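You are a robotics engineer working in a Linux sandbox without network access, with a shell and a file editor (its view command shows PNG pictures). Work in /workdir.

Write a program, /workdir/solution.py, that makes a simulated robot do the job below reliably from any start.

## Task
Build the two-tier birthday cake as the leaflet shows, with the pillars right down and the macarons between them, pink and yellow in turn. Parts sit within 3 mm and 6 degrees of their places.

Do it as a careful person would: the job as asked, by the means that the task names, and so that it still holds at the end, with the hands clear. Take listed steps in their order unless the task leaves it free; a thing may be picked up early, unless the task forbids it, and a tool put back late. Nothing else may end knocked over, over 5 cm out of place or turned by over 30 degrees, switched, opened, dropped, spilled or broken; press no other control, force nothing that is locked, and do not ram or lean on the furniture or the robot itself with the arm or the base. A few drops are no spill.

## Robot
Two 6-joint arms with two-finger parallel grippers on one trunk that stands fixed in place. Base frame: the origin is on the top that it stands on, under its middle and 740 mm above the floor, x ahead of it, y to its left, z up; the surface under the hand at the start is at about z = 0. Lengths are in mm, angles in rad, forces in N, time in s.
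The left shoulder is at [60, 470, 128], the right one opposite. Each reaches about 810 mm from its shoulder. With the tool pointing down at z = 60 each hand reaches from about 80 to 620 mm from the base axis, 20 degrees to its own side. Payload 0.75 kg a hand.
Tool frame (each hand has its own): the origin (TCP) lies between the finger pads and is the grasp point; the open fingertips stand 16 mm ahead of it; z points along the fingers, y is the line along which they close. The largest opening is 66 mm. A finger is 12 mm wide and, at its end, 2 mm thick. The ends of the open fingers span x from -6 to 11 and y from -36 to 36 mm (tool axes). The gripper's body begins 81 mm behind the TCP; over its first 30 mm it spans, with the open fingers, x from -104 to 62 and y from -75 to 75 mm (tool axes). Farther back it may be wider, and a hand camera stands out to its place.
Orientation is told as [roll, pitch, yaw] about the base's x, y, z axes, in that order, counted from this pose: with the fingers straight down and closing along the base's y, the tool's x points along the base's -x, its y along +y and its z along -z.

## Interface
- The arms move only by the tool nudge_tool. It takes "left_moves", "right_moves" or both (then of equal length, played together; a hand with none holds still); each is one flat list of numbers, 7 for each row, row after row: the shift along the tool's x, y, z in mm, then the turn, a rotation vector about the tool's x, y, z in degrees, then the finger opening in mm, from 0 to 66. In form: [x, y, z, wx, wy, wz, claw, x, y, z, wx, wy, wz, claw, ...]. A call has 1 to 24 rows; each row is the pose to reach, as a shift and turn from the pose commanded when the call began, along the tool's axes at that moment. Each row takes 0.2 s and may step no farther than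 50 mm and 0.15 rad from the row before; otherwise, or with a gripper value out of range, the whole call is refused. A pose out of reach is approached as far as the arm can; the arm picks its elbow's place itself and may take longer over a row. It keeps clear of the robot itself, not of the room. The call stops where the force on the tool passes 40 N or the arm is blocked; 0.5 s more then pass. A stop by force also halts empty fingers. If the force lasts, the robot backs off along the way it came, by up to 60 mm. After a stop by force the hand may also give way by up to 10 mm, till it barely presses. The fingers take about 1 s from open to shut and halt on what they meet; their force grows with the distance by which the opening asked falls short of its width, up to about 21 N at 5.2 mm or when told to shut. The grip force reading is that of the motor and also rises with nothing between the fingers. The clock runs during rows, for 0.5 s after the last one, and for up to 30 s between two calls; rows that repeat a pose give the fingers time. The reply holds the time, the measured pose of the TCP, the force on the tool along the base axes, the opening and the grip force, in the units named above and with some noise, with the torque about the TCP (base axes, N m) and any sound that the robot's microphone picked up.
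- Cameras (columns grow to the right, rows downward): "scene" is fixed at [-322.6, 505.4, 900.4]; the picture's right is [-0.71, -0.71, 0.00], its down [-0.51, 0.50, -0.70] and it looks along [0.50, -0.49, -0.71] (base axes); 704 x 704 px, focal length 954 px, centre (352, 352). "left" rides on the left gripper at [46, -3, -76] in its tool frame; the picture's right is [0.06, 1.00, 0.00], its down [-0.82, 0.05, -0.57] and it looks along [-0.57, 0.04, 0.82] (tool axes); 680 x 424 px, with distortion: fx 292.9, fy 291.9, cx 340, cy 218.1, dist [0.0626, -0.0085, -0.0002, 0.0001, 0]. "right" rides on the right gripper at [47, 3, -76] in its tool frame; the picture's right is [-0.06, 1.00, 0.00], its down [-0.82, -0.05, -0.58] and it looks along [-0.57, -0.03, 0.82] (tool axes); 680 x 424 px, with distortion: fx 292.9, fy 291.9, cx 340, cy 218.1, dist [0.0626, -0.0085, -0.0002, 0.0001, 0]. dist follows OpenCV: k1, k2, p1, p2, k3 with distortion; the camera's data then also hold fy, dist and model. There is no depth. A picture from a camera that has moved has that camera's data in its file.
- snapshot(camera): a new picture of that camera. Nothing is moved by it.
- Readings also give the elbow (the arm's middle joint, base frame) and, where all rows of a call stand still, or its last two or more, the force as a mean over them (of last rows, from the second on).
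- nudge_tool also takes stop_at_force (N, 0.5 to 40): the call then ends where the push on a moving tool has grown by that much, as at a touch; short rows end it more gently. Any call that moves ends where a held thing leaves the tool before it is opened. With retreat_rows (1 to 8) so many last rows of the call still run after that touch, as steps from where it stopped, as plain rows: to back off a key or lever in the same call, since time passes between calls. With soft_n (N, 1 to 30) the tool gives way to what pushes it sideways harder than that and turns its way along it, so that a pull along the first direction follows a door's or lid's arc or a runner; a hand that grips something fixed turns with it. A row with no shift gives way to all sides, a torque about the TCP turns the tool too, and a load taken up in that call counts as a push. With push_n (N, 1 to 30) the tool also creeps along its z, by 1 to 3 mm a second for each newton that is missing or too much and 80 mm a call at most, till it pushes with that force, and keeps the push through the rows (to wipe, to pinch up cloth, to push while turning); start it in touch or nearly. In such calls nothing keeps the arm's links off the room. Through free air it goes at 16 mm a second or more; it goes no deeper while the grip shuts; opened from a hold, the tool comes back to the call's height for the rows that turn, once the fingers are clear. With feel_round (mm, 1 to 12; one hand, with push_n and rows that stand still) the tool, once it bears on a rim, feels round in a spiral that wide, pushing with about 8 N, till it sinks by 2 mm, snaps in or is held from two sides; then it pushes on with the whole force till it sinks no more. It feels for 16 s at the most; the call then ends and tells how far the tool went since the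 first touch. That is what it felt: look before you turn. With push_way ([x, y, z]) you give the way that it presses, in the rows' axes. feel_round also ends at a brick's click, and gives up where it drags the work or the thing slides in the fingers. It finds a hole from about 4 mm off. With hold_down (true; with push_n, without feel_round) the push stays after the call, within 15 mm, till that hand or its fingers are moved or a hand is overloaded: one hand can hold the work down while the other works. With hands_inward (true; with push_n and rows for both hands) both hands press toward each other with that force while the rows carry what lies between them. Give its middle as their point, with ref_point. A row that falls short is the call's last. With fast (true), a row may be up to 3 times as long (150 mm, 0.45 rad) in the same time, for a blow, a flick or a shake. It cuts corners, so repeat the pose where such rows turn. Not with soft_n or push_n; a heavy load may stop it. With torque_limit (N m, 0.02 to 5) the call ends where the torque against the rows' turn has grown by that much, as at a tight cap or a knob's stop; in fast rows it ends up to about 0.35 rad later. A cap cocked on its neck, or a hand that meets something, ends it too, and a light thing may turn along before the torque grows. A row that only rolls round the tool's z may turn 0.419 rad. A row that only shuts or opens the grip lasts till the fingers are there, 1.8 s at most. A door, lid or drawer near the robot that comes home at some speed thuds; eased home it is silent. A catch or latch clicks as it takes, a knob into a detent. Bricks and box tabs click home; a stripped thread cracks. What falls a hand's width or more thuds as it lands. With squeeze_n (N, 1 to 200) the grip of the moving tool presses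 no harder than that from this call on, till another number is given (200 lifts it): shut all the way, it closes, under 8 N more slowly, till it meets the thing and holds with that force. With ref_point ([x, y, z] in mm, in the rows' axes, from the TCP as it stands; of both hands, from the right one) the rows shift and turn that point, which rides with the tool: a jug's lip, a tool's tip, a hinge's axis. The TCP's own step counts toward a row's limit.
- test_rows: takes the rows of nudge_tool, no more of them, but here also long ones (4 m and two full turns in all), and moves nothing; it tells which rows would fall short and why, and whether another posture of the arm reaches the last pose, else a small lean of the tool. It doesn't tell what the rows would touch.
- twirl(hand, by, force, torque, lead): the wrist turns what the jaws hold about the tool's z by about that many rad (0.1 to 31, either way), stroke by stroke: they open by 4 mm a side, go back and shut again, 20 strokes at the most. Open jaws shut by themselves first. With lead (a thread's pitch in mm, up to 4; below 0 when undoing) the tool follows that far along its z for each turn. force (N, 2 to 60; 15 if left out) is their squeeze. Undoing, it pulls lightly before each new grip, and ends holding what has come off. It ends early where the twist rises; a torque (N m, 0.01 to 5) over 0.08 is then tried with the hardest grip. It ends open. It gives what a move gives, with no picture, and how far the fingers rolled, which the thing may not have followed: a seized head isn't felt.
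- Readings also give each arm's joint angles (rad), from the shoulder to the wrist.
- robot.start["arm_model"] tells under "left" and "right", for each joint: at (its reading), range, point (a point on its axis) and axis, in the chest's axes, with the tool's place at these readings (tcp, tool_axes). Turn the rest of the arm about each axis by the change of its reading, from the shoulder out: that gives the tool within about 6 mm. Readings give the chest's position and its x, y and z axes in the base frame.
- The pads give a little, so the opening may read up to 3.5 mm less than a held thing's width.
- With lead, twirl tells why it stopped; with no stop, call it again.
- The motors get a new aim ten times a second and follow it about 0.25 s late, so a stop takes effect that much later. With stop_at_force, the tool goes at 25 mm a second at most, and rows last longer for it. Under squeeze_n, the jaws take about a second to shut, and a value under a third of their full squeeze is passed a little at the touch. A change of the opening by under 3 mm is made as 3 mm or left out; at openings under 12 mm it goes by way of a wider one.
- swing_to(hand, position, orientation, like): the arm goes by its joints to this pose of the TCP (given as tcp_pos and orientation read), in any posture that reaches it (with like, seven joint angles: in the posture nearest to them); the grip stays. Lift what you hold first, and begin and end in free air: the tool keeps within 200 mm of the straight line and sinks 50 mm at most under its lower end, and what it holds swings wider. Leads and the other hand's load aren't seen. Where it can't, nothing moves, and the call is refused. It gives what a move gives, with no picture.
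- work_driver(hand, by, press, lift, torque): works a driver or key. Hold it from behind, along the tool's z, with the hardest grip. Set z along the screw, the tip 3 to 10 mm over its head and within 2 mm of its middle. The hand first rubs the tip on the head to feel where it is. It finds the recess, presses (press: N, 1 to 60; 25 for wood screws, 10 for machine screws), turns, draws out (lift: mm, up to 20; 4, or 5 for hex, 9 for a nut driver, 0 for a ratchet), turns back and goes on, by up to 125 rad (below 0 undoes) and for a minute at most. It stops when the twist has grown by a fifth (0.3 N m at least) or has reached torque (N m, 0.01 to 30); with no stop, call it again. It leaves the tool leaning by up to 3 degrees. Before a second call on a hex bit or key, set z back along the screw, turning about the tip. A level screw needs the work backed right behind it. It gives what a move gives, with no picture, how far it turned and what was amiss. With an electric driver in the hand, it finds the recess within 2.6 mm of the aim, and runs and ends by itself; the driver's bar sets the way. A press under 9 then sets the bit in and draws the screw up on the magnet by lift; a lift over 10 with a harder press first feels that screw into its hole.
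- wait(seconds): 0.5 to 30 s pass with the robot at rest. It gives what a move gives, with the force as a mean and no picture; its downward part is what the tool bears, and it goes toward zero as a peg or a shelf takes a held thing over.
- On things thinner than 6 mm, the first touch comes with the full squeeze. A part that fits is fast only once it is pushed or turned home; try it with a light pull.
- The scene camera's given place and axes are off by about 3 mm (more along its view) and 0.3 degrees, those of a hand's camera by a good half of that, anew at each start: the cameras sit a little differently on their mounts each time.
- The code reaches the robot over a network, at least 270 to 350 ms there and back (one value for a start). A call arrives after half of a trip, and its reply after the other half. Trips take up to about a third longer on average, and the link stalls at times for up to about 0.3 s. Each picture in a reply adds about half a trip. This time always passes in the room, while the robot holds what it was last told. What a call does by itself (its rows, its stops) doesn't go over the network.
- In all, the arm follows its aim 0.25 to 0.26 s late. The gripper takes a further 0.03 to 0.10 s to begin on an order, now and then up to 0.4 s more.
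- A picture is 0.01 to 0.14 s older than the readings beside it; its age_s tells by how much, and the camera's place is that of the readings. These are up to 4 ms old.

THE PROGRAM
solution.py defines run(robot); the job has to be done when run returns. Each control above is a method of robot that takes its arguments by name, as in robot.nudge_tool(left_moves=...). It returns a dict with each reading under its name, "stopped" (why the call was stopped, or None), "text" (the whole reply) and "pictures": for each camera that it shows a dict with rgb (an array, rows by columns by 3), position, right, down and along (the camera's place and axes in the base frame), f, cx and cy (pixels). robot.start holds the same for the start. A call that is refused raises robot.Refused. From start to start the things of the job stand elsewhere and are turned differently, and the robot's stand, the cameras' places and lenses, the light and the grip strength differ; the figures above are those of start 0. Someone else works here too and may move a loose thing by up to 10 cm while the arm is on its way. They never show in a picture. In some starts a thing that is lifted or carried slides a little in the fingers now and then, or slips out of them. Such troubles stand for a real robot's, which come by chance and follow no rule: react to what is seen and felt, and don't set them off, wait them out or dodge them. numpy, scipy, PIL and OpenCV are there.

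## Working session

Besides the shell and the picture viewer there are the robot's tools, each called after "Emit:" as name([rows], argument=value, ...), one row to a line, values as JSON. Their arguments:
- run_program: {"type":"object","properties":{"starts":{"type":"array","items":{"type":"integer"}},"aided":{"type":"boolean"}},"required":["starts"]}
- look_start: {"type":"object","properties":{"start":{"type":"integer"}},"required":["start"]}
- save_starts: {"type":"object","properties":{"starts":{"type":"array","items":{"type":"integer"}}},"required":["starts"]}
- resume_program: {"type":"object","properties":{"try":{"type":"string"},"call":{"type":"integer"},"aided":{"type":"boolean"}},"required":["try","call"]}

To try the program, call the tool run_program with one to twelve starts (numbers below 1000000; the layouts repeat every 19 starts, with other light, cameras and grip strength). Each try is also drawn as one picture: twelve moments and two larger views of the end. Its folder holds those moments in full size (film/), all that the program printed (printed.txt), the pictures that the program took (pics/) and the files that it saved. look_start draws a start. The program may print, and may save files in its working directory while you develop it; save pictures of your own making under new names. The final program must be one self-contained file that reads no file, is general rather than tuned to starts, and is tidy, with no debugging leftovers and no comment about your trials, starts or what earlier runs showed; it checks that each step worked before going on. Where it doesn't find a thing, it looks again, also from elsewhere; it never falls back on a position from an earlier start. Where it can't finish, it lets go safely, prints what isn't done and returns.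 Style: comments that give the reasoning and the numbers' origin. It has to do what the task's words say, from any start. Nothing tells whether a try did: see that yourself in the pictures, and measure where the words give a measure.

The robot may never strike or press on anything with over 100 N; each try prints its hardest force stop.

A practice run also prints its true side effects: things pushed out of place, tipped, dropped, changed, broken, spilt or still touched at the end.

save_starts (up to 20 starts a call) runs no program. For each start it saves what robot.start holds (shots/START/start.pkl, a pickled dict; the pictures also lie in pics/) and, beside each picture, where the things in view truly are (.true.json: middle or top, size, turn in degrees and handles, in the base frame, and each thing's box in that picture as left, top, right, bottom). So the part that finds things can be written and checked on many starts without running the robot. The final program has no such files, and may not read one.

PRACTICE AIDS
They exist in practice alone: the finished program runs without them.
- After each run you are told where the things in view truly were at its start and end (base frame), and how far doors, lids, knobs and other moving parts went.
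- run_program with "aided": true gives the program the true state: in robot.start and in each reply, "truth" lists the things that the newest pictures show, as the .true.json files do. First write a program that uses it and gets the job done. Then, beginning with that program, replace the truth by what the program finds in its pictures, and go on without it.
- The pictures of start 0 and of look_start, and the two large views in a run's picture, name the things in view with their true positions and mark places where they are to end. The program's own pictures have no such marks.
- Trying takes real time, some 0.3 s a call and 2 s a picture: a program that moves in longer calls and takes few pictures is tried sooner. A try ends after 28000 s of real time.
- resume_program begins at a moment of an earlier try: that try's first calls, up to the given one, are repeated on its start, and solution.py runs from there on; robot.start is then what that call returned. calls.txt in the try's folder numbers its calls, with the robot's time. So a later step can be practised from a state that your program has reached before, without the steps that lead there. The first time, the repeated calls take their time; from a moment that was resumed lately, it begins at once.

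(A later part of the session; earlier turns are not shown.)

Emit:
resume_program(try="049_start95", call=316, aided=true)

```text
start 95: the program ran to its end; ended at 1026 s after 281 calls; force stops 0; side effects: tc upper broken; picture: runs/055_start95/film.png
truly, at the start (base frame, mm): large blue cake middle [265.0, -46.0, 35.0], turned -90.0 degrees; white cake pillar middle [96.0, 230.0, 59.0], turned -125.0 degrees; white cake pillar middle [70.0, 193.0, 59.0], turned -125.0 degrees; white cake pillar middle [44.0, 156.0, 59.0], turned -125.0 degrees; pink macaron middle [67.0, -107.0, 11.0], turned -16.0 degrees; yellow macaron middle [204.0, -205.0, 11.0], turned -86.0 degrees; pink macaron middle [261.0, -478.0, 11.0], turned -76.0 degrees; yellow macaron middle [214.0, -386.0, 11.0], turned 76.0 degrees; small white cake middle [299.0, -274.0, 69.0], turned -106.0 degrees; red candle middle [327.0, 275.0, 45.0], turned -64.0 degrees; red candle middle [345.0, 239.0, 45.0], turned -64.0 degrees; red candle middle [380.0, 167.0, 45.0], turned -64.0 degrees; red candle middle [398.0, 131.0, 45.0], turned -64.0 degrees; gold star topper middle [211.0, 407.0, 6.0], turned 178.0 degrees; steel riser ring middle [299.0, -274.0, 25.0], turned -106.0 degrees; cake leaflet middle [552.0, -142.0, 133.0], turned -93.0 degrees
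truly, at the end (base frame, mm): large blue cake middle [265.0, -46.0, 35.0], turned -90.0 degrees; white cake pillar middle [304.0, -86.0, 67.0], turned -45.0 degrees; white cake pillar middle [225.0, -86.0, 67.0], turned -62.0 degrees; white cake pillar middle [304.0, -6.0, 67.0], turned -45.0 degrees; white cake pillar middle [225.0, -7.0, 67.0], turned -30.0 degrees; pink macaron middle [265.0, -118.0, 81.0], turned -106.0 degrees; yellow macaron middle [336.0, -47.0, 81.0], turned 94.0 degrees; pink macaron middle [266.0, 26.0, 81.0], turned -77.0 degrees; yellow macaron middle [194.0, -46.0, 81.0], turned -179.0 degrees; small white cake middle [298.0, -273.0, 70.0], turned -105.0 degrees; red candle middle [327.0, 275.0, 45.0], turned -64.0 degrees; red candle middle [345.0, 239.0, 45.0], turned -64.0 degrees; red candle middle [380.0, 167.0, 45.0], turned -64.0 degrees; red candle middle [398.0, 131.0, 45.0], turned -64.0 degrees; gold star topper middle [211.0, 407.0, 6.0], turned 178.0 degrees; steel riser ring middle [299.0, -274.0, 25.0], turned -106.0 degrees
```

```bash
cd /workdir; for d in runs/055_*; do echo $d; grep -v "MOVED\|TEXT" $d/dbg.txt | sed 's/ [0-9.]*:(/ (/g; s/>[0-9.]*:(/>(/g' | cut -c1-420; done
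```

```text
runs/055_start95
      fit001 top tier 0.80
around [-0.02 -0.85  1.16] TRUE [299.0, -274.0, 69.0] tilt 0 yaw -106.0 est-true [-0.5 -0.6  4. ]
[0. 0. 0.]
STEPS 1.0>(11.8 1.9) 1.0>(11.5 1.0) 1.5>(11.5 1.4) 2.0>(11.5 1.4) 2.0>(11.5 1.4) 2.5>(11.3 1.9) 2.5>(11.3 1.7) 3.0>(11.3 1.4) 3.0>(11.3 1.8) 3.5>(11.0 2.8) 3.5>(10.8 2.0) 4.0>(10.3 3.7) 4.0>(10.3 3.0) 4.5>(10.3 3.2) 4.5>(10.3 3.7) 5.0>(10.3 3.6) 5.0>(10.1 3.5) 5.5>(10.1 4.3) 5.5>(9.8 4.5)
STEPS 1.0>(11.8 1.9) 1.0>(11.5 1.7) 1.5>(11.5 1.4) 2.0>(11.5 0.9) 2.0>(11.5 2.2) 2.5>(11.3 1.9) 2.5>(11.0 1.6) 3.0>(11.0 1.9) 3.0>(11.0 1.8) 3.5>(11.0 1.9) 3.5>(11.0 1.1) 4.0>(10.6 3.4) 4.0>(10.3 3.7) 4.5>(10.3 3.1) 4.5>(10.3 3.0) 5.0>(10.3 2.8) 5.0>(10.3 3.4) 5.5>(10.1 4.5) 5.5>(10.1 3.3)
STEPS 1.0>(11.8 2.6) 1.0>(11.5 0.9) 1.5>(11.5 0.9) 2.0>(11.5 1.5) 2.0>(11.5 1.1) 2.5>(11.3 1.2) 2.5>(11.3 1.8) 3.0>(11.3 1.5) 3.0>(11.3 1.6) 3.5>(11.3 1.7) 3.5>(11.3 1.5) 4.0>(10.8 4.0) 4.0>(10.3 3.4) 4.5>(10.3 3.3) 4.5>(10.3 3.0) 5.0>(10.3 3.4) 5.0>(10.3 3.3) 5.5>(10.1 3.8) 5.5>(10.1 4.3)
POS n 1 sq 200 from 27 to 13.0 (13.0 0.0) (13.0 0.1) (13.0 0.0) [298.0, -273.0, 69.0] 0
POS n 3 sq 200 from 27 to 13.0 (13.0 0.1) (13.0 0.1) (13.0 0.4) [298.0, -273.0, 69.0] 0
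POS n 4 sq 200 from 27 to 13.0 (13.2 0.0) (13.2 0.2) (13.2 0.5) [298.0, -273.0, 69.0] 0
POS n 5 sq 200 from 27 to 13.0 (13.4 0.4) (13.4 0.4) (13.4 0.0) [298.0, -273.0, 69.0] 0
POS n 1 sq 200 from 27 to 12.0 (12.5 1.1) (12.5 0.2) (12.5 0.2) [298.0, -273.0, 69.0] 0
POS n 3 sq 200 from 27 to 12.0 (12.5 0.5) (12.5 0.6) (12.5 0.4) [299.0, -273.0, 69.0] 0
POS n 4 sq 200 from 27 to 12.0 (12.2 1.4) (12.2 1.4) (12.2 1.4) [299.0, -273.0, 69.0] 0
POS n 5 sq 200 from 27 to 12.0 (12.5 0.2) (12.5 0.4) (12.5 0.4) [299.0, -273.0, 69.0] 0
POS n 1 sq 200 from 27 to 11.5 (12.2 2.8) (12.2 2.0) (12.2 2.3) [299.0, -273.0, 69.0] 0
POS n 3 sq 200 from 27 to 11.5 (12.2 2.5) (12.2 1.9) (12.2 2.6) [299.0, -274.0, 69.0] 0
POS n 4 sq 200 from 27 to 11.5 (12.2 2.6) (12.2 2.8) (12.2 2.3) [299.0, -274.0, 69.0] 0
POS n 5 sq 200 from 27 to 11.5 (12.2 1.8) (12.2 2.5) (12.2 2.8) [299.0, -274.0, 69.0] 0
POS n 1 sq 200 from 27 to 11.0 (8.9 20.7) (11.3 0.1) (11.3 0.2) [298.0, -273.0, 70.0] 1
POS n 3 sq 200 from 27 to 11.0 (11.3 0.1) (11.3 0.1) (11.3 0.2) [298.0, -273.0, 70.0] 1
POS n 4 sq 200 from 27 to 11.0 (11.5 0.1) (11.5 0.5) (11.5 0.5) [299.0, -273.0, 70.0] 1
POS n 5 sq 200 from 27 to 11.0 (11.5 0.4) (11.5 0.3) (11.5 0.8) [299.0, -273.0, 70.0] 1
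POS n 1 sq 200 from 27 to 10.5 (11.0 1.6) (11.0 1.4) (11.0 1.9) [299.0, -273.0, 70.0] 1
POS n 3 sq 200 from 27 to 10.5 (11.0 2.5) (11.0 2.4) (11.0 2.3) [299.0, -273.0, 70.0] 1
POS n 4 sq 200 from 27 to 10.5 (11.0 1.8) (11.0 2.1) (11.0 2.1) [299.0, -273.0, 70.0] 1
POS n 5 sq 200 from 27 to 10.5 (7.4 24.8) (10.3 0.5) (10.6 0.3) [299.0, -273.0, 70.0] 2
POS n 1 sq 7 from 27 to 13.0 (14.4 0.1) (14.4 0.0) (14.4 0.2) [299.0, -273.0, 70.0] 2
POS n 3 sq 7 from 27 to 13.0 (14.9 0.1) (12.0 0.0) (12.0 0.2) [299.0, -273.0, 70.0] 2
POS n 4 sq 7 from 27 to 13.0 (14.9 0.1) (12.0 0.3) (12.0 0.1) [299.0, -273.0, 70.0] 2
POS n 5 sq 7 from 27 to 13.0 (12.2 0.1) (12.2 0.0) (12.0 0.3) [299.0, -273.0, 70.0] 2
POS n 1 sq 7 from 27 to 12.0 (13.0 0.0) (13.0 0.0) (13.0 0.0) [299.0, -273.0, 70.0] 2
POS n 3 sq 7 from 27 to 12.0 (12.0 0.2) (12.0 0.0) (12.0 0.0) [299.0, -273.0, 70.0] 2
POS n 4 sq 7 from 27 to 12.0 (12.0 0.1) (12.0 0.1) (12.0 0.1) [299.0, -273.0, 70.0] 2
POS n 5 sq 7 from 27 to 12.0 (12.0 0.2) (12.0 0.1) (12.0 0.0) [299.0, -273.0, 70.0] 2
POS n 1 sq 7 from 27 to 11.5 (18.0 0.0) (12.0 0.0) (12.0 0.0) [299.0, -273.0, 70.0] 2
POS n 3 sq 7 from 27 to 11.5 (12.0 0.1) (12.0 0.1) (12.0 0.1) [299.0, -273.0, 70.0] 2
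POS n 4 sq 7 from 27 to 11.5 (12.0 0.0) (12.0 0.0) (12.0 0.0) [299.0, -273.0, 70.0] 2
POS n 5 sq 7 from 27 to 11.5 (12.0 0.1) (12.0 0.1) (12.0 0.1) [299.0, -273.0, 70.0] 2
POS n 1 sq 7 from 27 to 11.0 (12.0 0.1) (13.4 0.2) (11.5 0.1) [299.0, -273.0, 70.0] 2
POS n 3 sq 7 from 27 to 11.0 (13.0 0.1) (11.0 0.3) (11.0 0.1) [299.0, -273.0, 70.0] 2
POS n 4 sq 7 from 27 to 11.0 (12.0 0.0) (12.7 0.1) (12.2 0.1) [299.0, -273.0, 70.0] 2
POS n 5 sq 7 from 27 to 11.0 (12.7 0.0) (11.3 0.4) (11.3 0.1) [299.0, -273.0, 70.0] 2
POS n 1 sq 7 from 27 to 10.5 (13.0 0.0) (12.2 0.1) (10.8 0.0) [299.0, -273.0, 70.0] 2
POS n 3 sq 7 from 27 to 10.5 (12.2 0.1) (11.5 0.3) (11.3 0.1) [299.0, -273.0, 70.0] 2
POS n 4 sq 7 from 27 to 10.5 (12.2 0.0) (15.4 0.0) (12.2 0.0) [299.0, -273.0, 70.0] 2
POS n 5 sq 7 from 27 to 10.5 (15.1 0.1) (12.2 0.1) (12.2 0.1) [299.0, -273.0, 70.0] 2
SWITCH 12.0 200 (9.1 1.6) (9.4 1.3) | (12.2 0.1) (12.2 0.0) (12.2 0.0) (12.2 0.1)
SWITCH 12.0 7 (9.1 1.9) (9.4 1.1) | (12.2 0.1) (12.2 0.0) (12.2 0.1) (12.2 0.0)
SWITCH 11.5 200 (9.1 2.1) (10.1 2.0) | (11.5 0.1) (11.5 0.1) (11.5 0.1) (11.5 0.2)
SWITCH 11.5 7 (8.2 15.7) (7.0 13.0) | (11.8 0.1) (11.8 0.0) (11.8 0.1) (11.8 0.0)
SWITCH 11.0 200 (8.9 7.6) (7.9 2.9) | (11.3 0.1) (11.3 0.0) (11.3 0.0) (11.3 0.0)
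SWITCH 11.0 7 (8.9 2.0) (8.9 1.4) | (12.7 0.2) (11.5 0.6) (11.5 0.0) (11.5 0.2)
SWITCH 10.5 200 (8.4 18.1) (6.2 12.8) | (10.1 0.3) (10.1 0.1) (10.1 0.6) (10.1 0.3)
SWITCH 10.5 7 (8.2 20.7) (8.2 2.8) | (12.5 0.2) (12.5 0.0) (11.0 0.3) (11.0 0.0)
```

```bash
cd /workdir && ls && ls dev && wc -l src/* && cat build.sh && grep -n "^def \|^class \|^[A-Z_]* = " src/70_skills.py
```

```text
build.sh
dev
pics
runs
shots
solution.py
src
start0
tab.py
v
v_list.txt
a1.py
a10.py
a11.py
a12.py
a13.py
a14.py
a15.py
a16.py
a17.py
a18.py
a19.py
a2.py
a20.py
a3.py
a4.py
a5.py
a6.py
a60.py
a7.py
a8.py
a9.py
ana.py
arg.txt
b1.py
b2.py
b3.py
b4.py
b5.py
b6.py
b7.py
b8.py
bench.py
bshow.py
c1.py
c2.py
cb.py
crop.py
dry.py
dry2.py
dry3.py
dry4.py
dry5.py
dry6.py
dry_041.txt
dry_a.txt
dry_b.txt
dv.py
e1.py
e10.py
e11.py
e12.py
e2.py
e20.py
e21.py
e22.py
e23.py
e24.py
e25.py
e26.py
e27.py
e28.py
e29.py
e3.py
e4.py
e5.py
e6.py
e7.py
e8.py
e9.py
f1.py
f2.py
f3.py
f4.py
f5.py
f6.py
f7.py
f8.py
fits.py
full.py
g1.py
g2.py
h.py
h1.py
h2.py
h3.py
h4.py
lay.py
lint.py
mont.py
o.py
res.py
resid.py
resume.txt
show.sh
src_031
src_032
src_033
src_035
src_041
src_049
sub.py
sv.py
t0.py
t1.py
t2.py
tlog.py
verdict.py
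w.py
w1.py
w2.py
xlib.py
   116 src/10_geo.py
   322 src/20_arm.py
   376 src/30_vision.py
   233 src/40_things.py
   180 src/50_moves.py
   180 src/55_grips.py
   219 src/60_find.py
   385 src/70_skills.py
   176 src/80_job.py
  2187 total
#!/bin/sh
# build.sh            -> final solution.py from src (dbg lines stripped)
# build.sh dev/x.py   -> src + dev harness + experiment
cd /workdir
if [ -z "$1" ]; then cat src/*.py | grep -v '^ *dbg(' > solution.py; else cat src/*.py dev/h.py "$@" > solution.py; fi
python3 -c "import ast;ast.parse(open('/workdir/solution.py').read())" && wc -l solution.py
7:AS_GRIPPED = np.array([0.6, 0.5, 0.6, 0.01, 0.01, 0.01])
8:AS_SLIPPED = np.array([2.5, 0.6, 2.5, 0.02, 0.06, 0.02])
9:WIDE_VIEW = (290, 340, 400)      # from this far a camera has all of a cake in its picture
10:NEAR_VIEW = (150, 190, 240, 300)
13:CARRYING_SQUEEZE = 1.13  # times the tier's squeeze, once its weight pries at the fingers with 6 to 7 N
14:USUAL_STRENGTH = 20.0   # N of a gripper that is shut all the way
15:LEAST_GAP = 0.35        # of a held part's width; pads and soft parts give, and the opening is read at the tips
16:CARRIED_SQUASH = 0.19   # the tier is this much lower while it hangs in the fingers, and springs back
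18:SLIPS = ((0, 0, 0, 0.85), (10, 0, 0, 0.85), (0, -8, 0, 0.7), (0, 8, 0, 0.7),
24:def in_hand(arm, local, spread):
35:def droop_in(arm):
39:def mismatch(thing, frame, seat):
47:def seat_on(base, seat):
52:class Handler(Finder):
```

```bash
cd /workdir && cat dev/e29.py && cat dev/e25.py && cat dev/full.py
```

```text
CASES={95:('049_start95',61,316),96:('049_start96',65,349),100:('049_start100',63,330)}
def run(robot):
    R=Spy(robot); d,rec,call=CASES[int(re.search(r'start(\d+)',os.getcwd())[1])]
    S,views,things,_=load('/workdir/runs/%s/rec%03d.pkl'%(d,rec)); S.robot=R; R.n=call
    arm=S.right; tier=S.tier
    for v in views: v.balance(v.arm.gain)
    take=S.take
    def logged(reply):
        t=R.truth.get('small white cake',[{}])[0]; out=take(reply)
        c=np.array(t.get('centre'))-arm.tool[:3,3]
        dbg('REPLY',R.n,reply['time_s'],'tcp',arm.tool[:3,3],'pitch %.1f'%np.degrees(np.arcsin(arm.tool[2,2])),'gap',reply['right_opening'],'gf',reply['right_gripper_force'],'tier',t.get('centre'),t.get('tilt'),t.get('yaw'),t.get('size'),'rel %.1f %.1f'%(length(c[:2]),c[2]),reply['stopped'])
        return out
    try:
        step=S.steps[8]; seat=seat_on(step.base,step.seat)
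        here=inverse(tier.frame())@arm.tool
        grip=min((inverse(tier.frame())@s@g for g in plate_grips() for s in spun(TIER,tier.frame())),key=lambda g:span(backed(lifting(tier.frame()@g)[0],30),arm.tool))
        squeeze=float(re.search(r'strength \S+ (\S+)',open('/workdir/runs/%s/dbg.txt'%d).read())[1])
        g0=inverse(tier.frame())@lifting(tier.frame()@grip)[0]
        S.measure(views,things)
        tool=taking(tier,g0); S.move(arm,tool,step=8.0); dbg('around',S.settle(arm,tool,PAD,sideways=1.2,upright=1.5,tries=6),R.near(tier))
        S.lift=lift=lifting(tier.frame()@grip)
        variant(S,R,arm,tier,lift,squeeze)
        S.look(S.left); S.look(arm)
    except Exception: dbg(traceback.format_exc()); print(traceback.format_exc()[-500:])

def variant(S,R,arm,tier,lift,squeeze):
    def rd(o): return '%.2f:(%.1f %.1f)'%(o['time_s']-t0,o['right_opening'],o['right_gripper_force'])
    def rows(n,op): return [v for k in range(n) for v in (0.05*((k+1)%2 if k<n-1 else 0)+0.0,0.,0.,0.,0.,0.01*(k%2),op)]
    def cycle(tag,n,sq,start=27,op=0,waits=3):
        nonlocal t0
        o=R.nudge_tool(right_moves=[0.]*6+[start],squeeze_n=200); t0=o['time_s']
        mv=[v for k in range(n) for v in (0.,0.,0.,0.,0.,0.3*(k==n-1)*sign[0],op)]; sign[0]*=-1
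        if n>1:
            for k in range(n-1): mv[7*k+5]=0.3*(k+1)/n*-sign[0]
        L=[rd(R.nudge_tool(right_moves=mv,squeeze_n=sq))]+[rd(R.wait(seconds=0.5)) for _ in range(waits)]
        t=R.truth.get('small white cake',[{}])[0]
        dbg(tag,'n',n,'sq',sq,'from',start,'to',op,' '.join(L),t.get('centre'),t.get('tilt'))
    t0=0; sign=[1]
    here=arm.tool
    dbg(S.settle(arm,here,PAD,sideways=1.2,upright=1.0,tries=6))
    def still(op,sq): return rd(R.nudge_tool(right_moves=[0.]*6+[op],squeeze_n=sq))
    for rep in range(3):
        o=R.nudge_tool(right_moves=[0.]*6+[27.],squeeze_n=200); t0=o['time_s']
        dbg('STEPS',' '.join('%s>%s'%(sq,still(0.,sq)) for sq in (1.,1.,1.5,2.,2.,2.5,2.5,3.,3.,3.5,3.5,4.,4.,4.5,4.5,5.,5.,5.5,5.5)))
    for sq in (200,7):
        for op in (13.,12.,11.5,11.,10.5):
            for n in (1,3,4,5): cycle('POS',n,sq,op=op,waits=2)
    for op in (12.,11.5,11.,10.5):
      for sq in (200,7):
        o=R.nudge_tool(right_moves=[0.]*6+[27.],squeeze_n=200); t0=o['time_s']
        dbg('SWITCH',op,sq,still(0.,1.),still(0.,1.),'|',still(op,sq),still(op,sq),still(op,sq),still(op,sq))
    R.nudge_tool(right_moves=[0.]*6+[27.])
def run(robot):
    R=Spy(robot); S=Builder(R)
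    def state(tag):
        T=R.truth
        dbg('STATE',tag,'tier',[(t['centre'],t['tilt'],t['yaw'],t['size']) for t in T.get('small white cake',[])],'riser',[(t['centre'],t['tilt']) for t in T.get('steel riser ring',[])],'known',S.tier in S.things,'squash %.3f'%S.tier.error.value[6],R.near(S.tier))
    grip=S.grip; last={}
    def noted(arm,opening,**o):
        grip(arm,opening,**o)
        if 'squeeze_n' in o: last['sq']=o['squeeze_n']; last['arm']=arm; dbg('   grip sq %.2f gap %.1f gf %.1f'%(o['squeeze_n'],arm.read_gap,arm.squeeze))
    S.grip=noted
    plain=R.wait
    try:
        for arm in S.arms: S.anchor(arm)
        for arm in S.arms: S.rest(arm)
        S.get_bearings(); S.steps=S.read_leaflet(); S.step=step=S.steps[8]; state('start')
        for trial in ('plain','sag','early'):
            dbg('TRIAL',trial)
            def wait(**k):
                if trial=='early' and k['seconds']==1.5 and not last.get('raised'):
                    last['raised']=1; sq=last['sq']; S.grip(last['arm'],0,squeeze_n=sq*1.13)
                o=plain(**k)
                if k['seconds']==1.5: dbg('   pause gap',o[last['arm'].side+'_opening'],'gf',o[last['arm'].side+'_gripper_force'])
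                return o
            R.wait=wait
            try:
                seat=seat_on(step.base,step.seat); arm=S.pick_tier(seat); S.rest(S.other(arm),priority=False)
                goal=shifted(nearest(spun(TIER,seat),S.tier.frame()),UP*(8+HOVER))@inverse(S.tier.local)
                way=high_way(arm.tool,goal,S.droop)
                if trial=='sag':
                    S.carry(arm,way[0],between(way[0],way[1],0.4)); sq=last['sq']; here=arm.tool
                    flat=pose(here[:3,3],S.lift[-1][:3,:3]); S.move(arm,flat,step=6)
                    for k in range(14):
                        S.grip(arm,0,squeeze_n=sq*(0.82-0.04*k)); S.move(arm,shifted(flat,[0,15*(k%2),0]),step=10)
                        if arm.read_gap>16.5: break
                    S.grip(arm,0,squeeze_n=sq); state('sagged')
                    S.feel_droop(arm)
                S.carry(arm,*way); S.carry(arm,goal); state('over'); S.put_back(arm)
            except Trouble as t:
                dbg('!!! SETBACK',trial,t)
            S.recover()
            for arm in S.arms:
                if arm.held: S.put_back(arm); S.recover()
            state('after '+trial); dbg(keep(S))
    except Exception: dbg(traceback.format_exc()); print(traceback.format_exc()[-500:])
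    dbg('END call',R.n,'t',R.t,keep(S))
SETBACKS=4
def run(robot):
    R=Spy(robot); S=Builder(R)
    try: S.build(); S.leave()
    except Exception: dbg(traceback.format_exc()); print(traceback.format_exc()[-500:])
    dbg('END call',R.n,'t',R.t,keep(S))
```

```bash
cd /workdir && cat src/70_skills.py
```

```text
# ------------------------------------------------------------------------------------------------
# Handling
# ------------------------------------------------------------------------------------------------

# How far a part may sit from where it was gripped (mm and rad, in the tool's axes), and from where it
# was seen to have slipped to. The pads centre it in y.
AS_GRIPPED = np.array([0.6, 0.5, 0.6, 0.01, 0.01, 0.01])
AS_SLIPPED = np.array([2.5, 0.6, 2.5, 0.02, 0.06, 0.02])
WIDE_VIEW = (290, 340, 400)      # from this far a camera has all of a cake in its picture
NEAR_VIEW = (150, 190, 240, 300)
# N of squeeze. Cake and macarons dent from 7 N on, and the limit is passed by a newton or two.
FULL_SQUEEZE, MACARON_SQUEEZE, TIER_SQUEEZE = 200.0, 4.0, 4.9
CARRYING_SQUEEZE = 1.13  # times the tier's squeeze, once its weight pries at the fingers with 6 to 7 N
USUAL_STRENGTH = 20.0   # N of a gripper that is shut all the way
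LEAST_GAP = 0.35        # of a held part's width; pads and soft parts give, and the opening is read at the tips
CARRIED_SQUASH = 0.19   # the tier is this much lower while it hangs in the fingers, and springs back
# Guesses at how a part has slipped: its slide down and away from the camera (mm), its swing (rad), and the odds of that.
SLIPS = ((0, 0, 0, 0.85), (10, 0, 0, 0.85), (0, -8, 0, 0.7), (0, 8, 0, 0.7),
         *((slide, 0, swing, 0.7) for slide in (0, 10) for swing in (-0.3, 0.3)))
# A drooping plate pries the fingers apart: they read LEVEL_GAP if it is level, and its rim is 20 mm deep in them.
LEVEL_GAP, DROOP_PER_MM = 10.3, 1 / 20


def in_hand(arm, local, spread):
    """Expects the held part at this pose in the tool's frame, but for a slide on the pads and a turn about them."""
    thing = arm.held
    thing.put(arm.tool @ local, arm, thing.error.value[6])
    thing.doubt(spread + np.eye(6)[3] * 0.05 * (thing.shape is TIER), arm.tool[:3, :3], apply(inverse(local), PAD))
    # It sinks most easily along itself, and the star can roll about its stick.
    thing.error.cov[2, 2] += 1.0
    thing.error.cov[5, 5] += 0.04 ** 2 * (thing.shape is STAR)
    return thing


def droop_in(arm):
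    return DROOP_PER_MM * max(arm.read_gap - LEVEL_GAP, 0) * arm.keeps_level


def mismatch(thing, frame, seat):
    """How far a part's pose is from its seat: its middle sideways and upward in mm, and its turn in degrees."""
    offset, middle = inverse(seat) @ frame, UP * thing.shape.long / 2
    shift = apply(offset, middle) - middle
    twist = wrap(np.degrees(bearing(offset[:3, 0])), thing.shape.spin) if thing.shape.spin > 15 else 0
    return length(shift[:2]), shift[2], np.hypot(np.degrees(np.arccos(min(offset[2, 2], 1))), twist)


def seat_on(base, seat):
    """A seat's pose in the base frame; it sinks with its base's squash."""
    return shifted(base.frame() @ seat, -UP * base.error.value[6] * (TIER_TOP - 8))


class Handler(Finder):
    """Takes parts and sets them down, looking at each step."""

    lift = None       # the tool's poses with which the tier was last lifted
    droop = 0.0       # how far it hung down when that was last felt

    def choose_pick(self, things, seat, least=-np.inf, gone=()):
        """The part, the arm and the tool's pose that serve best to fill a seat, if their score is over `least`."""
        shape = things[0].shape
        grips = sorted(grips_of(shape), key=lambda grip: -firmness(shape, grip))
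        room, rooms = self.room([*things, *gone]), {thing: self.room([thing, *gone]) for thing in things}
        found = (least, None)
        near, far = sorted(self.arms, key=lambda arm: length(arm.shoulder - things[0].place))
        for (arm, detour), grip in itertools.product(((near, 0), (far, 2)), grips):
            merit = firmness(shape, grip) - detour
            if found[0] < ENOUGH_GAP - 1.5 + merit:
                setting = best_setting(arm, room, shape, seat, grip)[0]
                for thing in things if setting + merit > found[0] else ():
                    picking, tool = best_pick(arm, rooms[thing], thing, grip)
                    found = best([found, (min(setting, picking) + merit, (thing, arm, tool))])
        return found if found[1] else NONE

    def watch(self, arm, tools, targets, distances):
        """Posts the other hand's camera where it sees the targets from across this hand's own view.

        This hand will go through these poses meanwhile; the first is the one to be seen best.
        Returns the arms whose cameras see the work.
        """
        helper, targets = self.other(arm), np.atleast_2d(targets)
        busy = [arm.solve(tool, arm.angles) for tool in tools]
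        own = heading(bearing(targets.mean(axis=0) - apply(tools[0], arm.camera[:3, 3])))
        helper.opening = WIDE_OPEN
        if self.post(helper, targets, lambda sight: 2 * abs(np.cross(sight, own)[2]) - 2 * abs(sight[2] + 0.6), distances, busy):
            return [arm, helper]
        dbg('   NO HELPER')
        return [arm]

    # Taking and letting go

    def close_in(self, arm, thing, grip, ways, eyes):
        """Brings the open fingers around a part, with a look at it from each of these ways back."""
        # A rod's distance hardly shows from the side; that of its block and the other rods in it does.
        base = thing.holder if getattr(thing.holder, "shape", None) in BLOCKS else thing
        for way in ways:
            self.move(arm, backed(taking(thing, grip), way))
            doubt = 3.0 if way == ways[0] else 1.5
            group = [on_top(base, doubt, 0.01 * doubt * (base.shape.spin > 15 or is_lying(base.frame())))]
            group += [on_top(rod, 0.4) for rod in self.riders(base)]
            views = [self.look(eye, arm) for eye in eyes]
            # Far from the cake an arm may be 1.5 mm higher or lower than is thought; that must not pass for distance.
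            views[0].error.cov[:3, :3] += np.outer(arm.tool[2, :3], arm.tool[2, :3]) * 1.5 ** 2
            dbg('      close', record(self, views, [thing, *(other for other in group if other is not thing)]))
            if best_agreement(self.measure(views, group), thing) < BORNE_OUT:
                self.move(arm, backed(arm.tool, max(STAND_OFF - way, 1)))
                raise Trouble(f"the {thing.shape.name} is not where it was")
        tool = taking(thing, grip)
        self.move(arm, tool, step=8.0)
        miss = self.settle(arm, tool, PAD, sideways=1.2, upright=1.5, tries=6)
        dbg('   around', miss, self.robot.near(thing))
        if length(miss) > 3.5:
            self.move(arm, backed(tool, STAND_OFF))
            raise Trouble(f"the fingers do not get around the {thing.shape.name}")

    def holds(self, arm, shape):
        return LEAST_GAP * shape.width < arm.read_gap < shape.width + 4

    def shut_on(self, arm, thing, squeeze):
        opening = arm.opening
        self.grip(arm, 0, squeeze_n=squeeze)
        if not self.holds(arm, thing.shape):
            dbg('   shut at', arm.read_gap)
            self.grip(arm, opening)
            self.move(arm, backed(arm.tool, STAND_OFF), step=12.0)
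            raise Trouble(f"the fingers did not get the {thing.shape.name}")
        # The pads have pushed it to their middle.
        local = inverse(arm.tool) @ thing.frame()
        aside = apply(local, apply(inverse(local), PAD) * UP)[1]
        thing.put(arm.tool @ shifted(local, [0, -aside, 0]), arm)
        arm.held, arm.hold = thing, (thing.local, AS_GRIPPED)

    def let_go(self, arm, holder=None):
        """Opens the fingers and draws them back; the part stays with its new holder."""
        thing, arm.held = arm.held, None
        if thing.holder is arm:
            thing.put(thing.frame(), holder)
        self.grip(arm, thing.shape.width + PLAY)
        self.move(arm, backed(arm.tool, OFF_THE_PLATE if thing.shape is TIER else STAND_OFF), step=12.0)

    def note_slip(self, arm, views):
        """Tries whether the part fits the pictures clearly better at a clearly different spot in the fingers."""
        def trial(local, spread, reaches):
            tally = self.match(views, [in_hand(arm, local, spread)], reaches)
            for view in views:
                view.error.value = view.arm.bias.copy()
            count = sum(borne_out.sum() for _, borne_out in tally.values())
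            return agreement(tally, thing), agreement(tally, thing) * np.sqrt(count)

        thing, (was, spread) = arm.held, arm.hold
        hinge, down = np.eye(3)[0 if thing.shape is TIER else 1], -arm.tool[2, :3] * [1, 0, 1]
        share, score = trial(was, spread, (8, 4, 2))
        found, points = (score, arm.hold), thing_balls(thing.shape)[:, :3]
        sights = np.array([unit(point - arm.camera[:3, 3]) for point in apply(was, points)])
        for slide, away, swing, odds in SLIPS:
            if share < (0.6 if swing or away else 0.85):
                pivot = PAD + slide * down + away * unit(PAD - arm.camera[:3, 3])
                seen, score = trial(pose(pivot, turn(hinge * swing)) @ pose(-PAD) @ was, 2 * AS_SLIPPED, (24, 12, 4, 2))
                # A change along the line of sight hardly shows, and is too easily imagined.
                if np.linalg.norm(np.cross(apply(thing.local, points) - apply(was, points), sights), axis=1).mean() < 2.0:
                    seen, odds = 0, 0.58
                share, found = max(share, seen), best([found, (odds * score, (thing.local, AS_SLIPPED))])
        dbg('      hyp', 'SLIPPED' * (found[1] is not arm.hold), '%.2f' % share)
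        arm.hold = found[1]

    def gauge(self, arm, eyes, others=()):
        """Measures how a part sits in the fingers, along with other things that are in view."""
        thing, views = arm.held, [self.look(eye, arm) for eye in eyes]
        if not self.holds(arm, thing.shape):
            raise Trouble(f"the {thing.shape.name} has slipped out")
        dbg('      gauge', record(self, views, [thing, *others]), (was := arm.hold[0]) is None or '')
        self.note_slip(arm, views)
        tally = self.measure(views, [in_hand(arm, *arm.hold), *others])
        if thing.shape is TIER:       # it keeps sinking a little
            arm.hold = (thing.local, AS_SLIPPED)
        dbg('      slip', apply(inverse(was) @ thing.local, apply(inverse(was), PAD)) - apply(inverse(was), PAD), np.degrees(turn_of(inverse(was) @ thing.local)), 'gap', arm.read_gap)
        if best_agreement(tally, thing) < 0.3:
            raise Trouble(f"the {thing.shape.name} is not to be seen in the fingers")
        return tally

    def pick(self, arm, thing, tool):
        shape, grip = thing.shape, inverse(thing.frame()) @ tool
        self.rest(self.other(arm))
        # The fingers open as wide as leaves them no less room outside than inside.
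        room = self.room([thing])
        arm.opening = shape.width + max((18, 14, PLAY), key=lambda play: min(
            play / 2, room.gap(moved(raised(tool), hand_balls(shape.width + play))) + 1))
        self.travel(arm, backed(tool, LOOK_OFF))
        self.close_in(arm, thing, grip, (LOOK_OFF, STAND_OFF, 14.0), [arm])
        rise = 12 if is_lying(thing.frame()) or not shape.spike else shape.spike + 14
        self.shut_on(arm, thing, FULL_SQUEEZE if shape in RODS else MACARON_SQUEEZE)
        if not self.move(arm, shifted(arm.tool, UP * rise), step=10.0):
            raise Trouble(f"the {shape.name} did not come up")
        self.gauge(arm, [arm])

    def pick_tier(self, seat):
        tier = self.tier
        if tier not in self.things or self.cake not in self.things:
            raise Trouble("a cake is not to be seen")
        room = self.room([tier])
        choices = [(best_carrying(arm, room, tier.frame(), seat), arm) for arm in self.arms]
        (_, grip), arm = max(choices, key=lambda choice: choice[0][0] - 0.005 * length(choice[1].shoulder - tier.place))
        if grip is None:
            raise Trouble("neither hand can bring the top tier to its place")
        dbg('PICK tier', arm.side, _, np.degrees(bearing((tier.frame() @ grip)[:3, 2])), grip[2, 1], 'call', self.robot.n, self.robot.t)
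        lift = lifting(tier.frame() @ grip)
        self.rest(self.other(arm))
        # The tier leaves a newton between sagging and denting, and a stronger gripper passes its limit by more.
        self.grip(arm, 0, squeeze_n=FULL_SQUEEZE)
        squeeze = TIER_SQUEEZE * np.sqrt(USUAL_STRENGTH / np.clip(arm.squeeze, 15, 27))
        dbg('   strength', arm.squeeze, squeeze)
        arm.opening = OPEN_FOR_PLATE
        self.travel(arm, backed(lift[0], 70))
        eyes = self.watch(arm, [lift[0], lift[-1]], tier.place + UP * 52, WIDE_VIEW)
        self.close_in(arm, tier, inverse(tier.frame()) @ lift[0], (70, 30), eyes)
        self.lift = lift = lifting(tier.frame() @ grip)
        self.shut_on(arm, tier, float(squeeze))
        # The grip tightens only slowly as the weight comes on it, so the lift is slow and has a pause.
        for stages in (lift[1:3], lift[3:]):
            self.roll(arm, stages)
            self.take(self.robot.wait(seconds=1.5))
        # A limit nearer to what the weight pries with lets the fingers yield less to a jolt; one over it would crush.
        firmer = min(CARRYING_SQUEEZE * squeeze, arm.squeeze - 0.7)
        if firmer > squeeze:
            self.grip(arm, 0, squeeze_n=float(firmer))
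        self.droop, arm.hold = 0.0, (inverse(grip), AS_SLIPPED)
        self.feel_droop(arm)
        self.gauge(arm, eyes)
        dbg('   seen droop %.1f squash %.3f' % (np.degrees(np.arccos(min(tier.frame()[2, 2], 1))), tier.error.value[6]), self.robot.near(tier))
        return arm

    def roll(self, arm, stages):
        """Goes up or down through stages of the tier's lift. Its rolling rim can pass for a slip, which stops a call."""
        for _ in range(3):
            rises = [tool[2, 3] - arm.tool[2, 3] for tool in stages]
            if self.move(arm, *[tool for tool, rise in zip(stages, rises) if rise * rises[-1] >= 0], step=3.0):
                break

    def feel_droop(self, arm):
        """Follows how the tier hangs in the fingers by how far it has pried them apart."""
        dbg('   held droop %.1f gap %.1f gf %.1f' % (np.degrees(droop_in(arm)), arm.read_gap, arm.squeeze))
        if droop_in(arm) > MOST_DROOP or not self.holds(arm, TIER):
            raise Trouble("the top tier is not held well")
        hinge = arm.tool[:3, :3].T @ np.cross(UP, arm.tool[:3, 2])
        arm.hold = (pose(PAD, turn(hinge * (droop_in(arm) - self.droop))) @ pose(-PAD) @ arm.hold[0], AS_SLIPPED)
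        self.droop = droop_in(arm)
        self.tier.put(arm.tool @ arm.hold[0], arm, CARRIED_SQUASH)

    def carry(self, arm, *corners):
        """Moves the tier a short way at a time, so that it is felt in time if it sags."""
        for corner in corners:
            start = arm.tool
            for part in np.linspace(0, 1, int(span(start, corner) / 80) + 2)[1:]:
                if not self.move(arm, between(start, corner, part), step=10.0):
                    raise Trouble(f"the {arm.side} arm was held up on its way")
                self.feel_droop(arm)

    def put_back(self, arm):
        """Undoes the tier's lift. The fingers open half way down, for rolling back would wring the plate."""
        stand, lift = shifted(self.riser.frame(), UP * RISER_TOP), self.lift
        if length((arm.tool - lift[-1])[:2, 3]) > 15:
            self.move(arm, *high_way(arm.tool, lift[-1], droop_in(arm)), step=8.0)
        self.roll(arm, lift[:1:-1])
        arm.held = None
        self.tier.put(stand, squash=0.02)
        self.tier.may_lean = True       # the ring may have been dragged to under one of its sockets
        self.grip(arm, 21)
        self.move(arm, *lift[1::-1], step=4.0)
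        self.grip(arm, OPEN_FOR_PLATE)
        self.move(arm, backed(arm.tool, 70), step=8.0)

    # Setting down

    def lay_aside(self, arm):
        """Lowers a part onto a free spot of the work top, so that it does not fall when let go."""
        if arm.keeps_level:
            return self.put_back(arm)
        thing, side = arm.held, np.sign(arm.shoulder[1])
        room, found, balls = self.room(), NONE, thing_balls(thing.shape)
        for x, y, spin in itertools.product(range(120, 421, 30), range(80, 411, 30), range(-180, 180, 45)):
            tool = pose([x, side * y, 0], about_z(np.radians(spin)) @ arm.tool[:3, :3])
            lowest = moved(tool, np.vstack([moved(thing.local, balls), hand_balls(thing.shape.width + PLAY)]))
            tool = shifted(tool, UP * (1 - (lowest[:, 2] - lowest[:, 3]).min()))
            around = room.distances(apply(tool @ thing.local, balls[:, :3])).min()
            if min(around, 110) > found[0]:
                fits = ease(arm, room, [(raised(tool), 40), (shifted(tool, 50 * UP), 40), (backed(tool, STAND_OFF), 40)])
                found = best([found, (min(around, 110) + fits - ENOUGH_GAP, tool)])
        if found is NONE:
            raise Trouble(f"there is no place to lay the {thing.shape.name} aside")
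        self.travel(arm, shifted(found[1], 50 * UP))
        self.move(arm, found[1], step=5.0)
        self.let_go(arm)

    def set_down(self, arm, base, seat):
        """Puts the held part into its seat, which is a pose in the frame of the base."""
        thing = arm.held
        shape = thing.shape
        if shape is TIER:
            frame = nearest(spun(shape, seat_on(base, seat)), thing.frame())
        else:
            frame = best_setting(arm, self.room(), shape, seat_on(base, seat), inverse(thing.local))[1]
        seat = seat @ inverse(seat_on(base, seat)) @ frame

        def tool_at(rise):
            return shifted(seat_on(base, seat), UP * rise) @ inverse(thing.local)

        def miss():
            # The rods that are in the base help to tell where it is. They themselves stay as they were measured.
            marks = [rod.doubt([0.7, 0.7, 0.3, 0.01, 0.01, 0]) for rod in self.riders(base) if rod.shape in RODS]
            tally = self.gauge(arm, eyes, [on_top(base, 2.0, 0.005), *marks])
            for rod in marks:
                rod.error.value[:] = 0
            if best_agreement(tally, base) < BORNE_OUT:
                raise Trouble(f"the {base.shape.name} is not where it was")
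            dbg('   miss', np.round(mismatch(thing, thing.frame(), seat_on(base, seat)), 2), 'agree %.2f %.2f' % (agreement(tally, thing), agreement(tally, base)), self.robot.near(thing))
            return mismatch(thing, thing.frame(), seat_on(base, seat))

        if shape is TIER:
            self.rest(self.other(arm), priority=False)
            self.carry(arm, *high_way(arm.tool, tool_at(shape.spike + HOVER), self.droop))
            self.carry(arm, tool_at(shape.spike + HOVER))
        else:
            # The large cake may have been moved; that is seen from above all that stands on it.
            if base is self.cake and self.try_travel(arm, tool_at(shape.spike + LOOK_OFF)):
                tally = self.match([self.look(arm, arm)], [on_top(base, 3.0, 0.005)], (12, 7, 4, 2))
                dbg('      high %.2f' % agreement(tally, base, BORNE_OUT), base.error.value[:2])
                base.error.value[:] = 0
                if agreement(tally, base, BORNE_OUT) < 0.2:
                    raise Trouble("the large cake is not where it was")
            self.travel(arm, tool_at(shape.spike + HOVER))
        rim = apply(frame, UP * shape.spike)
        if shape in RODS:
            targets = rim + np.outer([2, 7, 12, 22, 30], UP)
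        else:
            targets = rim + (ring(60, 25, 8) if shape is TIER else ring(18, 12, 12))
        tools = [tool_at(shape.spike + 3), tool_at(0), backed(tool_at(0), STAND_OFF)]
        eyes = self.watch(arm, tools, targets, WIDE_VIEW if shape is TIER else NEAR_VIEW)
        miss()
        # Each small move ends a little differently, so what is not good enough is tried again.
        misses = 0
        for attempt in range(8):
            if misses > 2:
                raise Trouble(f"the {shape.name} does not go into its place")
            over = tool_at(shape.spike + (3.5 if shape.spike else 2.5))
            self.move(arm, over, step=6.0)
            self.settle(arm, over, thing.local[:3, 3], tries=3)
            sideways, rise, angle = miss()
            tip = length((thing.place - seat_on(base, seat)[:3, 3])[:2]) if shape.spike else sideways
            if tip > 0.9 + 0.15 * attempt or angle > 2.0 + 0.2 * attempt:
                continue
            # The cake is never pressed: parts are let go just over their seat, and settle by their weight.
            if self.lower(arm, tool_at) if shape.spike else rise < 4.5:
                if shape is not TIER or miss()[1] < 3.5:
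                    break
            if shape.spike:       # it was held up, so it is not quite where it was thought to be
                arm.hold, misses = (thing.local, AS_SLIPPED), misses + 1
        else:
            raise Trouble(f"the {shape.name} could not be aimed at its place")
        self.let_go(arm, base)
        thing.put(nearest(spun(shape, seat_on(base, seat)), base.frame()), base, 0.02 * (shape is TIER))
        self.check_seats([self.look(eye) for eye in eyes], base, [thing])

    def lower(self, arm, tool_at):
        """Goes down in stages, short ones at first. The arm gives about 1 mm for each newton, so it lags
        where the part is held up, well before that dents the cake; then it goes back."""
        spike = arm.held.shape.spike
        for rise in [spike - way for way in (5, 9, 13, 28, 43) if way < spike - 2] + [1.0]:
            free = self.move(arm, tool_at(rise), step=4.0)
            dbg('   lowered %.1f' % rise, arm.tool[:3, 3] - tool_at(rise)[:3, 3], self.robot.last[arm.side + '_contact_force'], self.robot.near(arm.held))
            if not free or arm.tool[2, 3] - tool_at(rise)[2, 3] > 4.0:
                self.move(arm, tool_at(spike + 6), step=5.0)
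                return False
        return True

    def check_seats(self, views, base, things):
        """Measures how parts sit in their base. One that is not there is no longer known."""
        for thing in things:
            thing.doubt([2, 2, 2, 0.04, 0.04, 0.06 * (thing.shape.spin > 15)], pivot=UP * thing.shape.spike)
        dbg('      check', record(self, views, [on_top(base, 1.5, 0.005), *things]))
        tally = self.measure(views, [on_top(base, 1.5, 0.005), *things])
        for thing in things:
            dbg('   seated', thing.shape.name, thing.local[:3, 3], np.degrees(turn_of(thing.local)), 'squash %.3f' % thing.error.value[6], 'agree %.2f %.2f' % (agreement(tally, thing), agreement(tally, base)), self.robot.near(thing))
            if best_agreement(tally, thing, BORNE_OUT) < 0.3:
                raise Trouble(f"a {thing.shape.name} is not where it was put")
```

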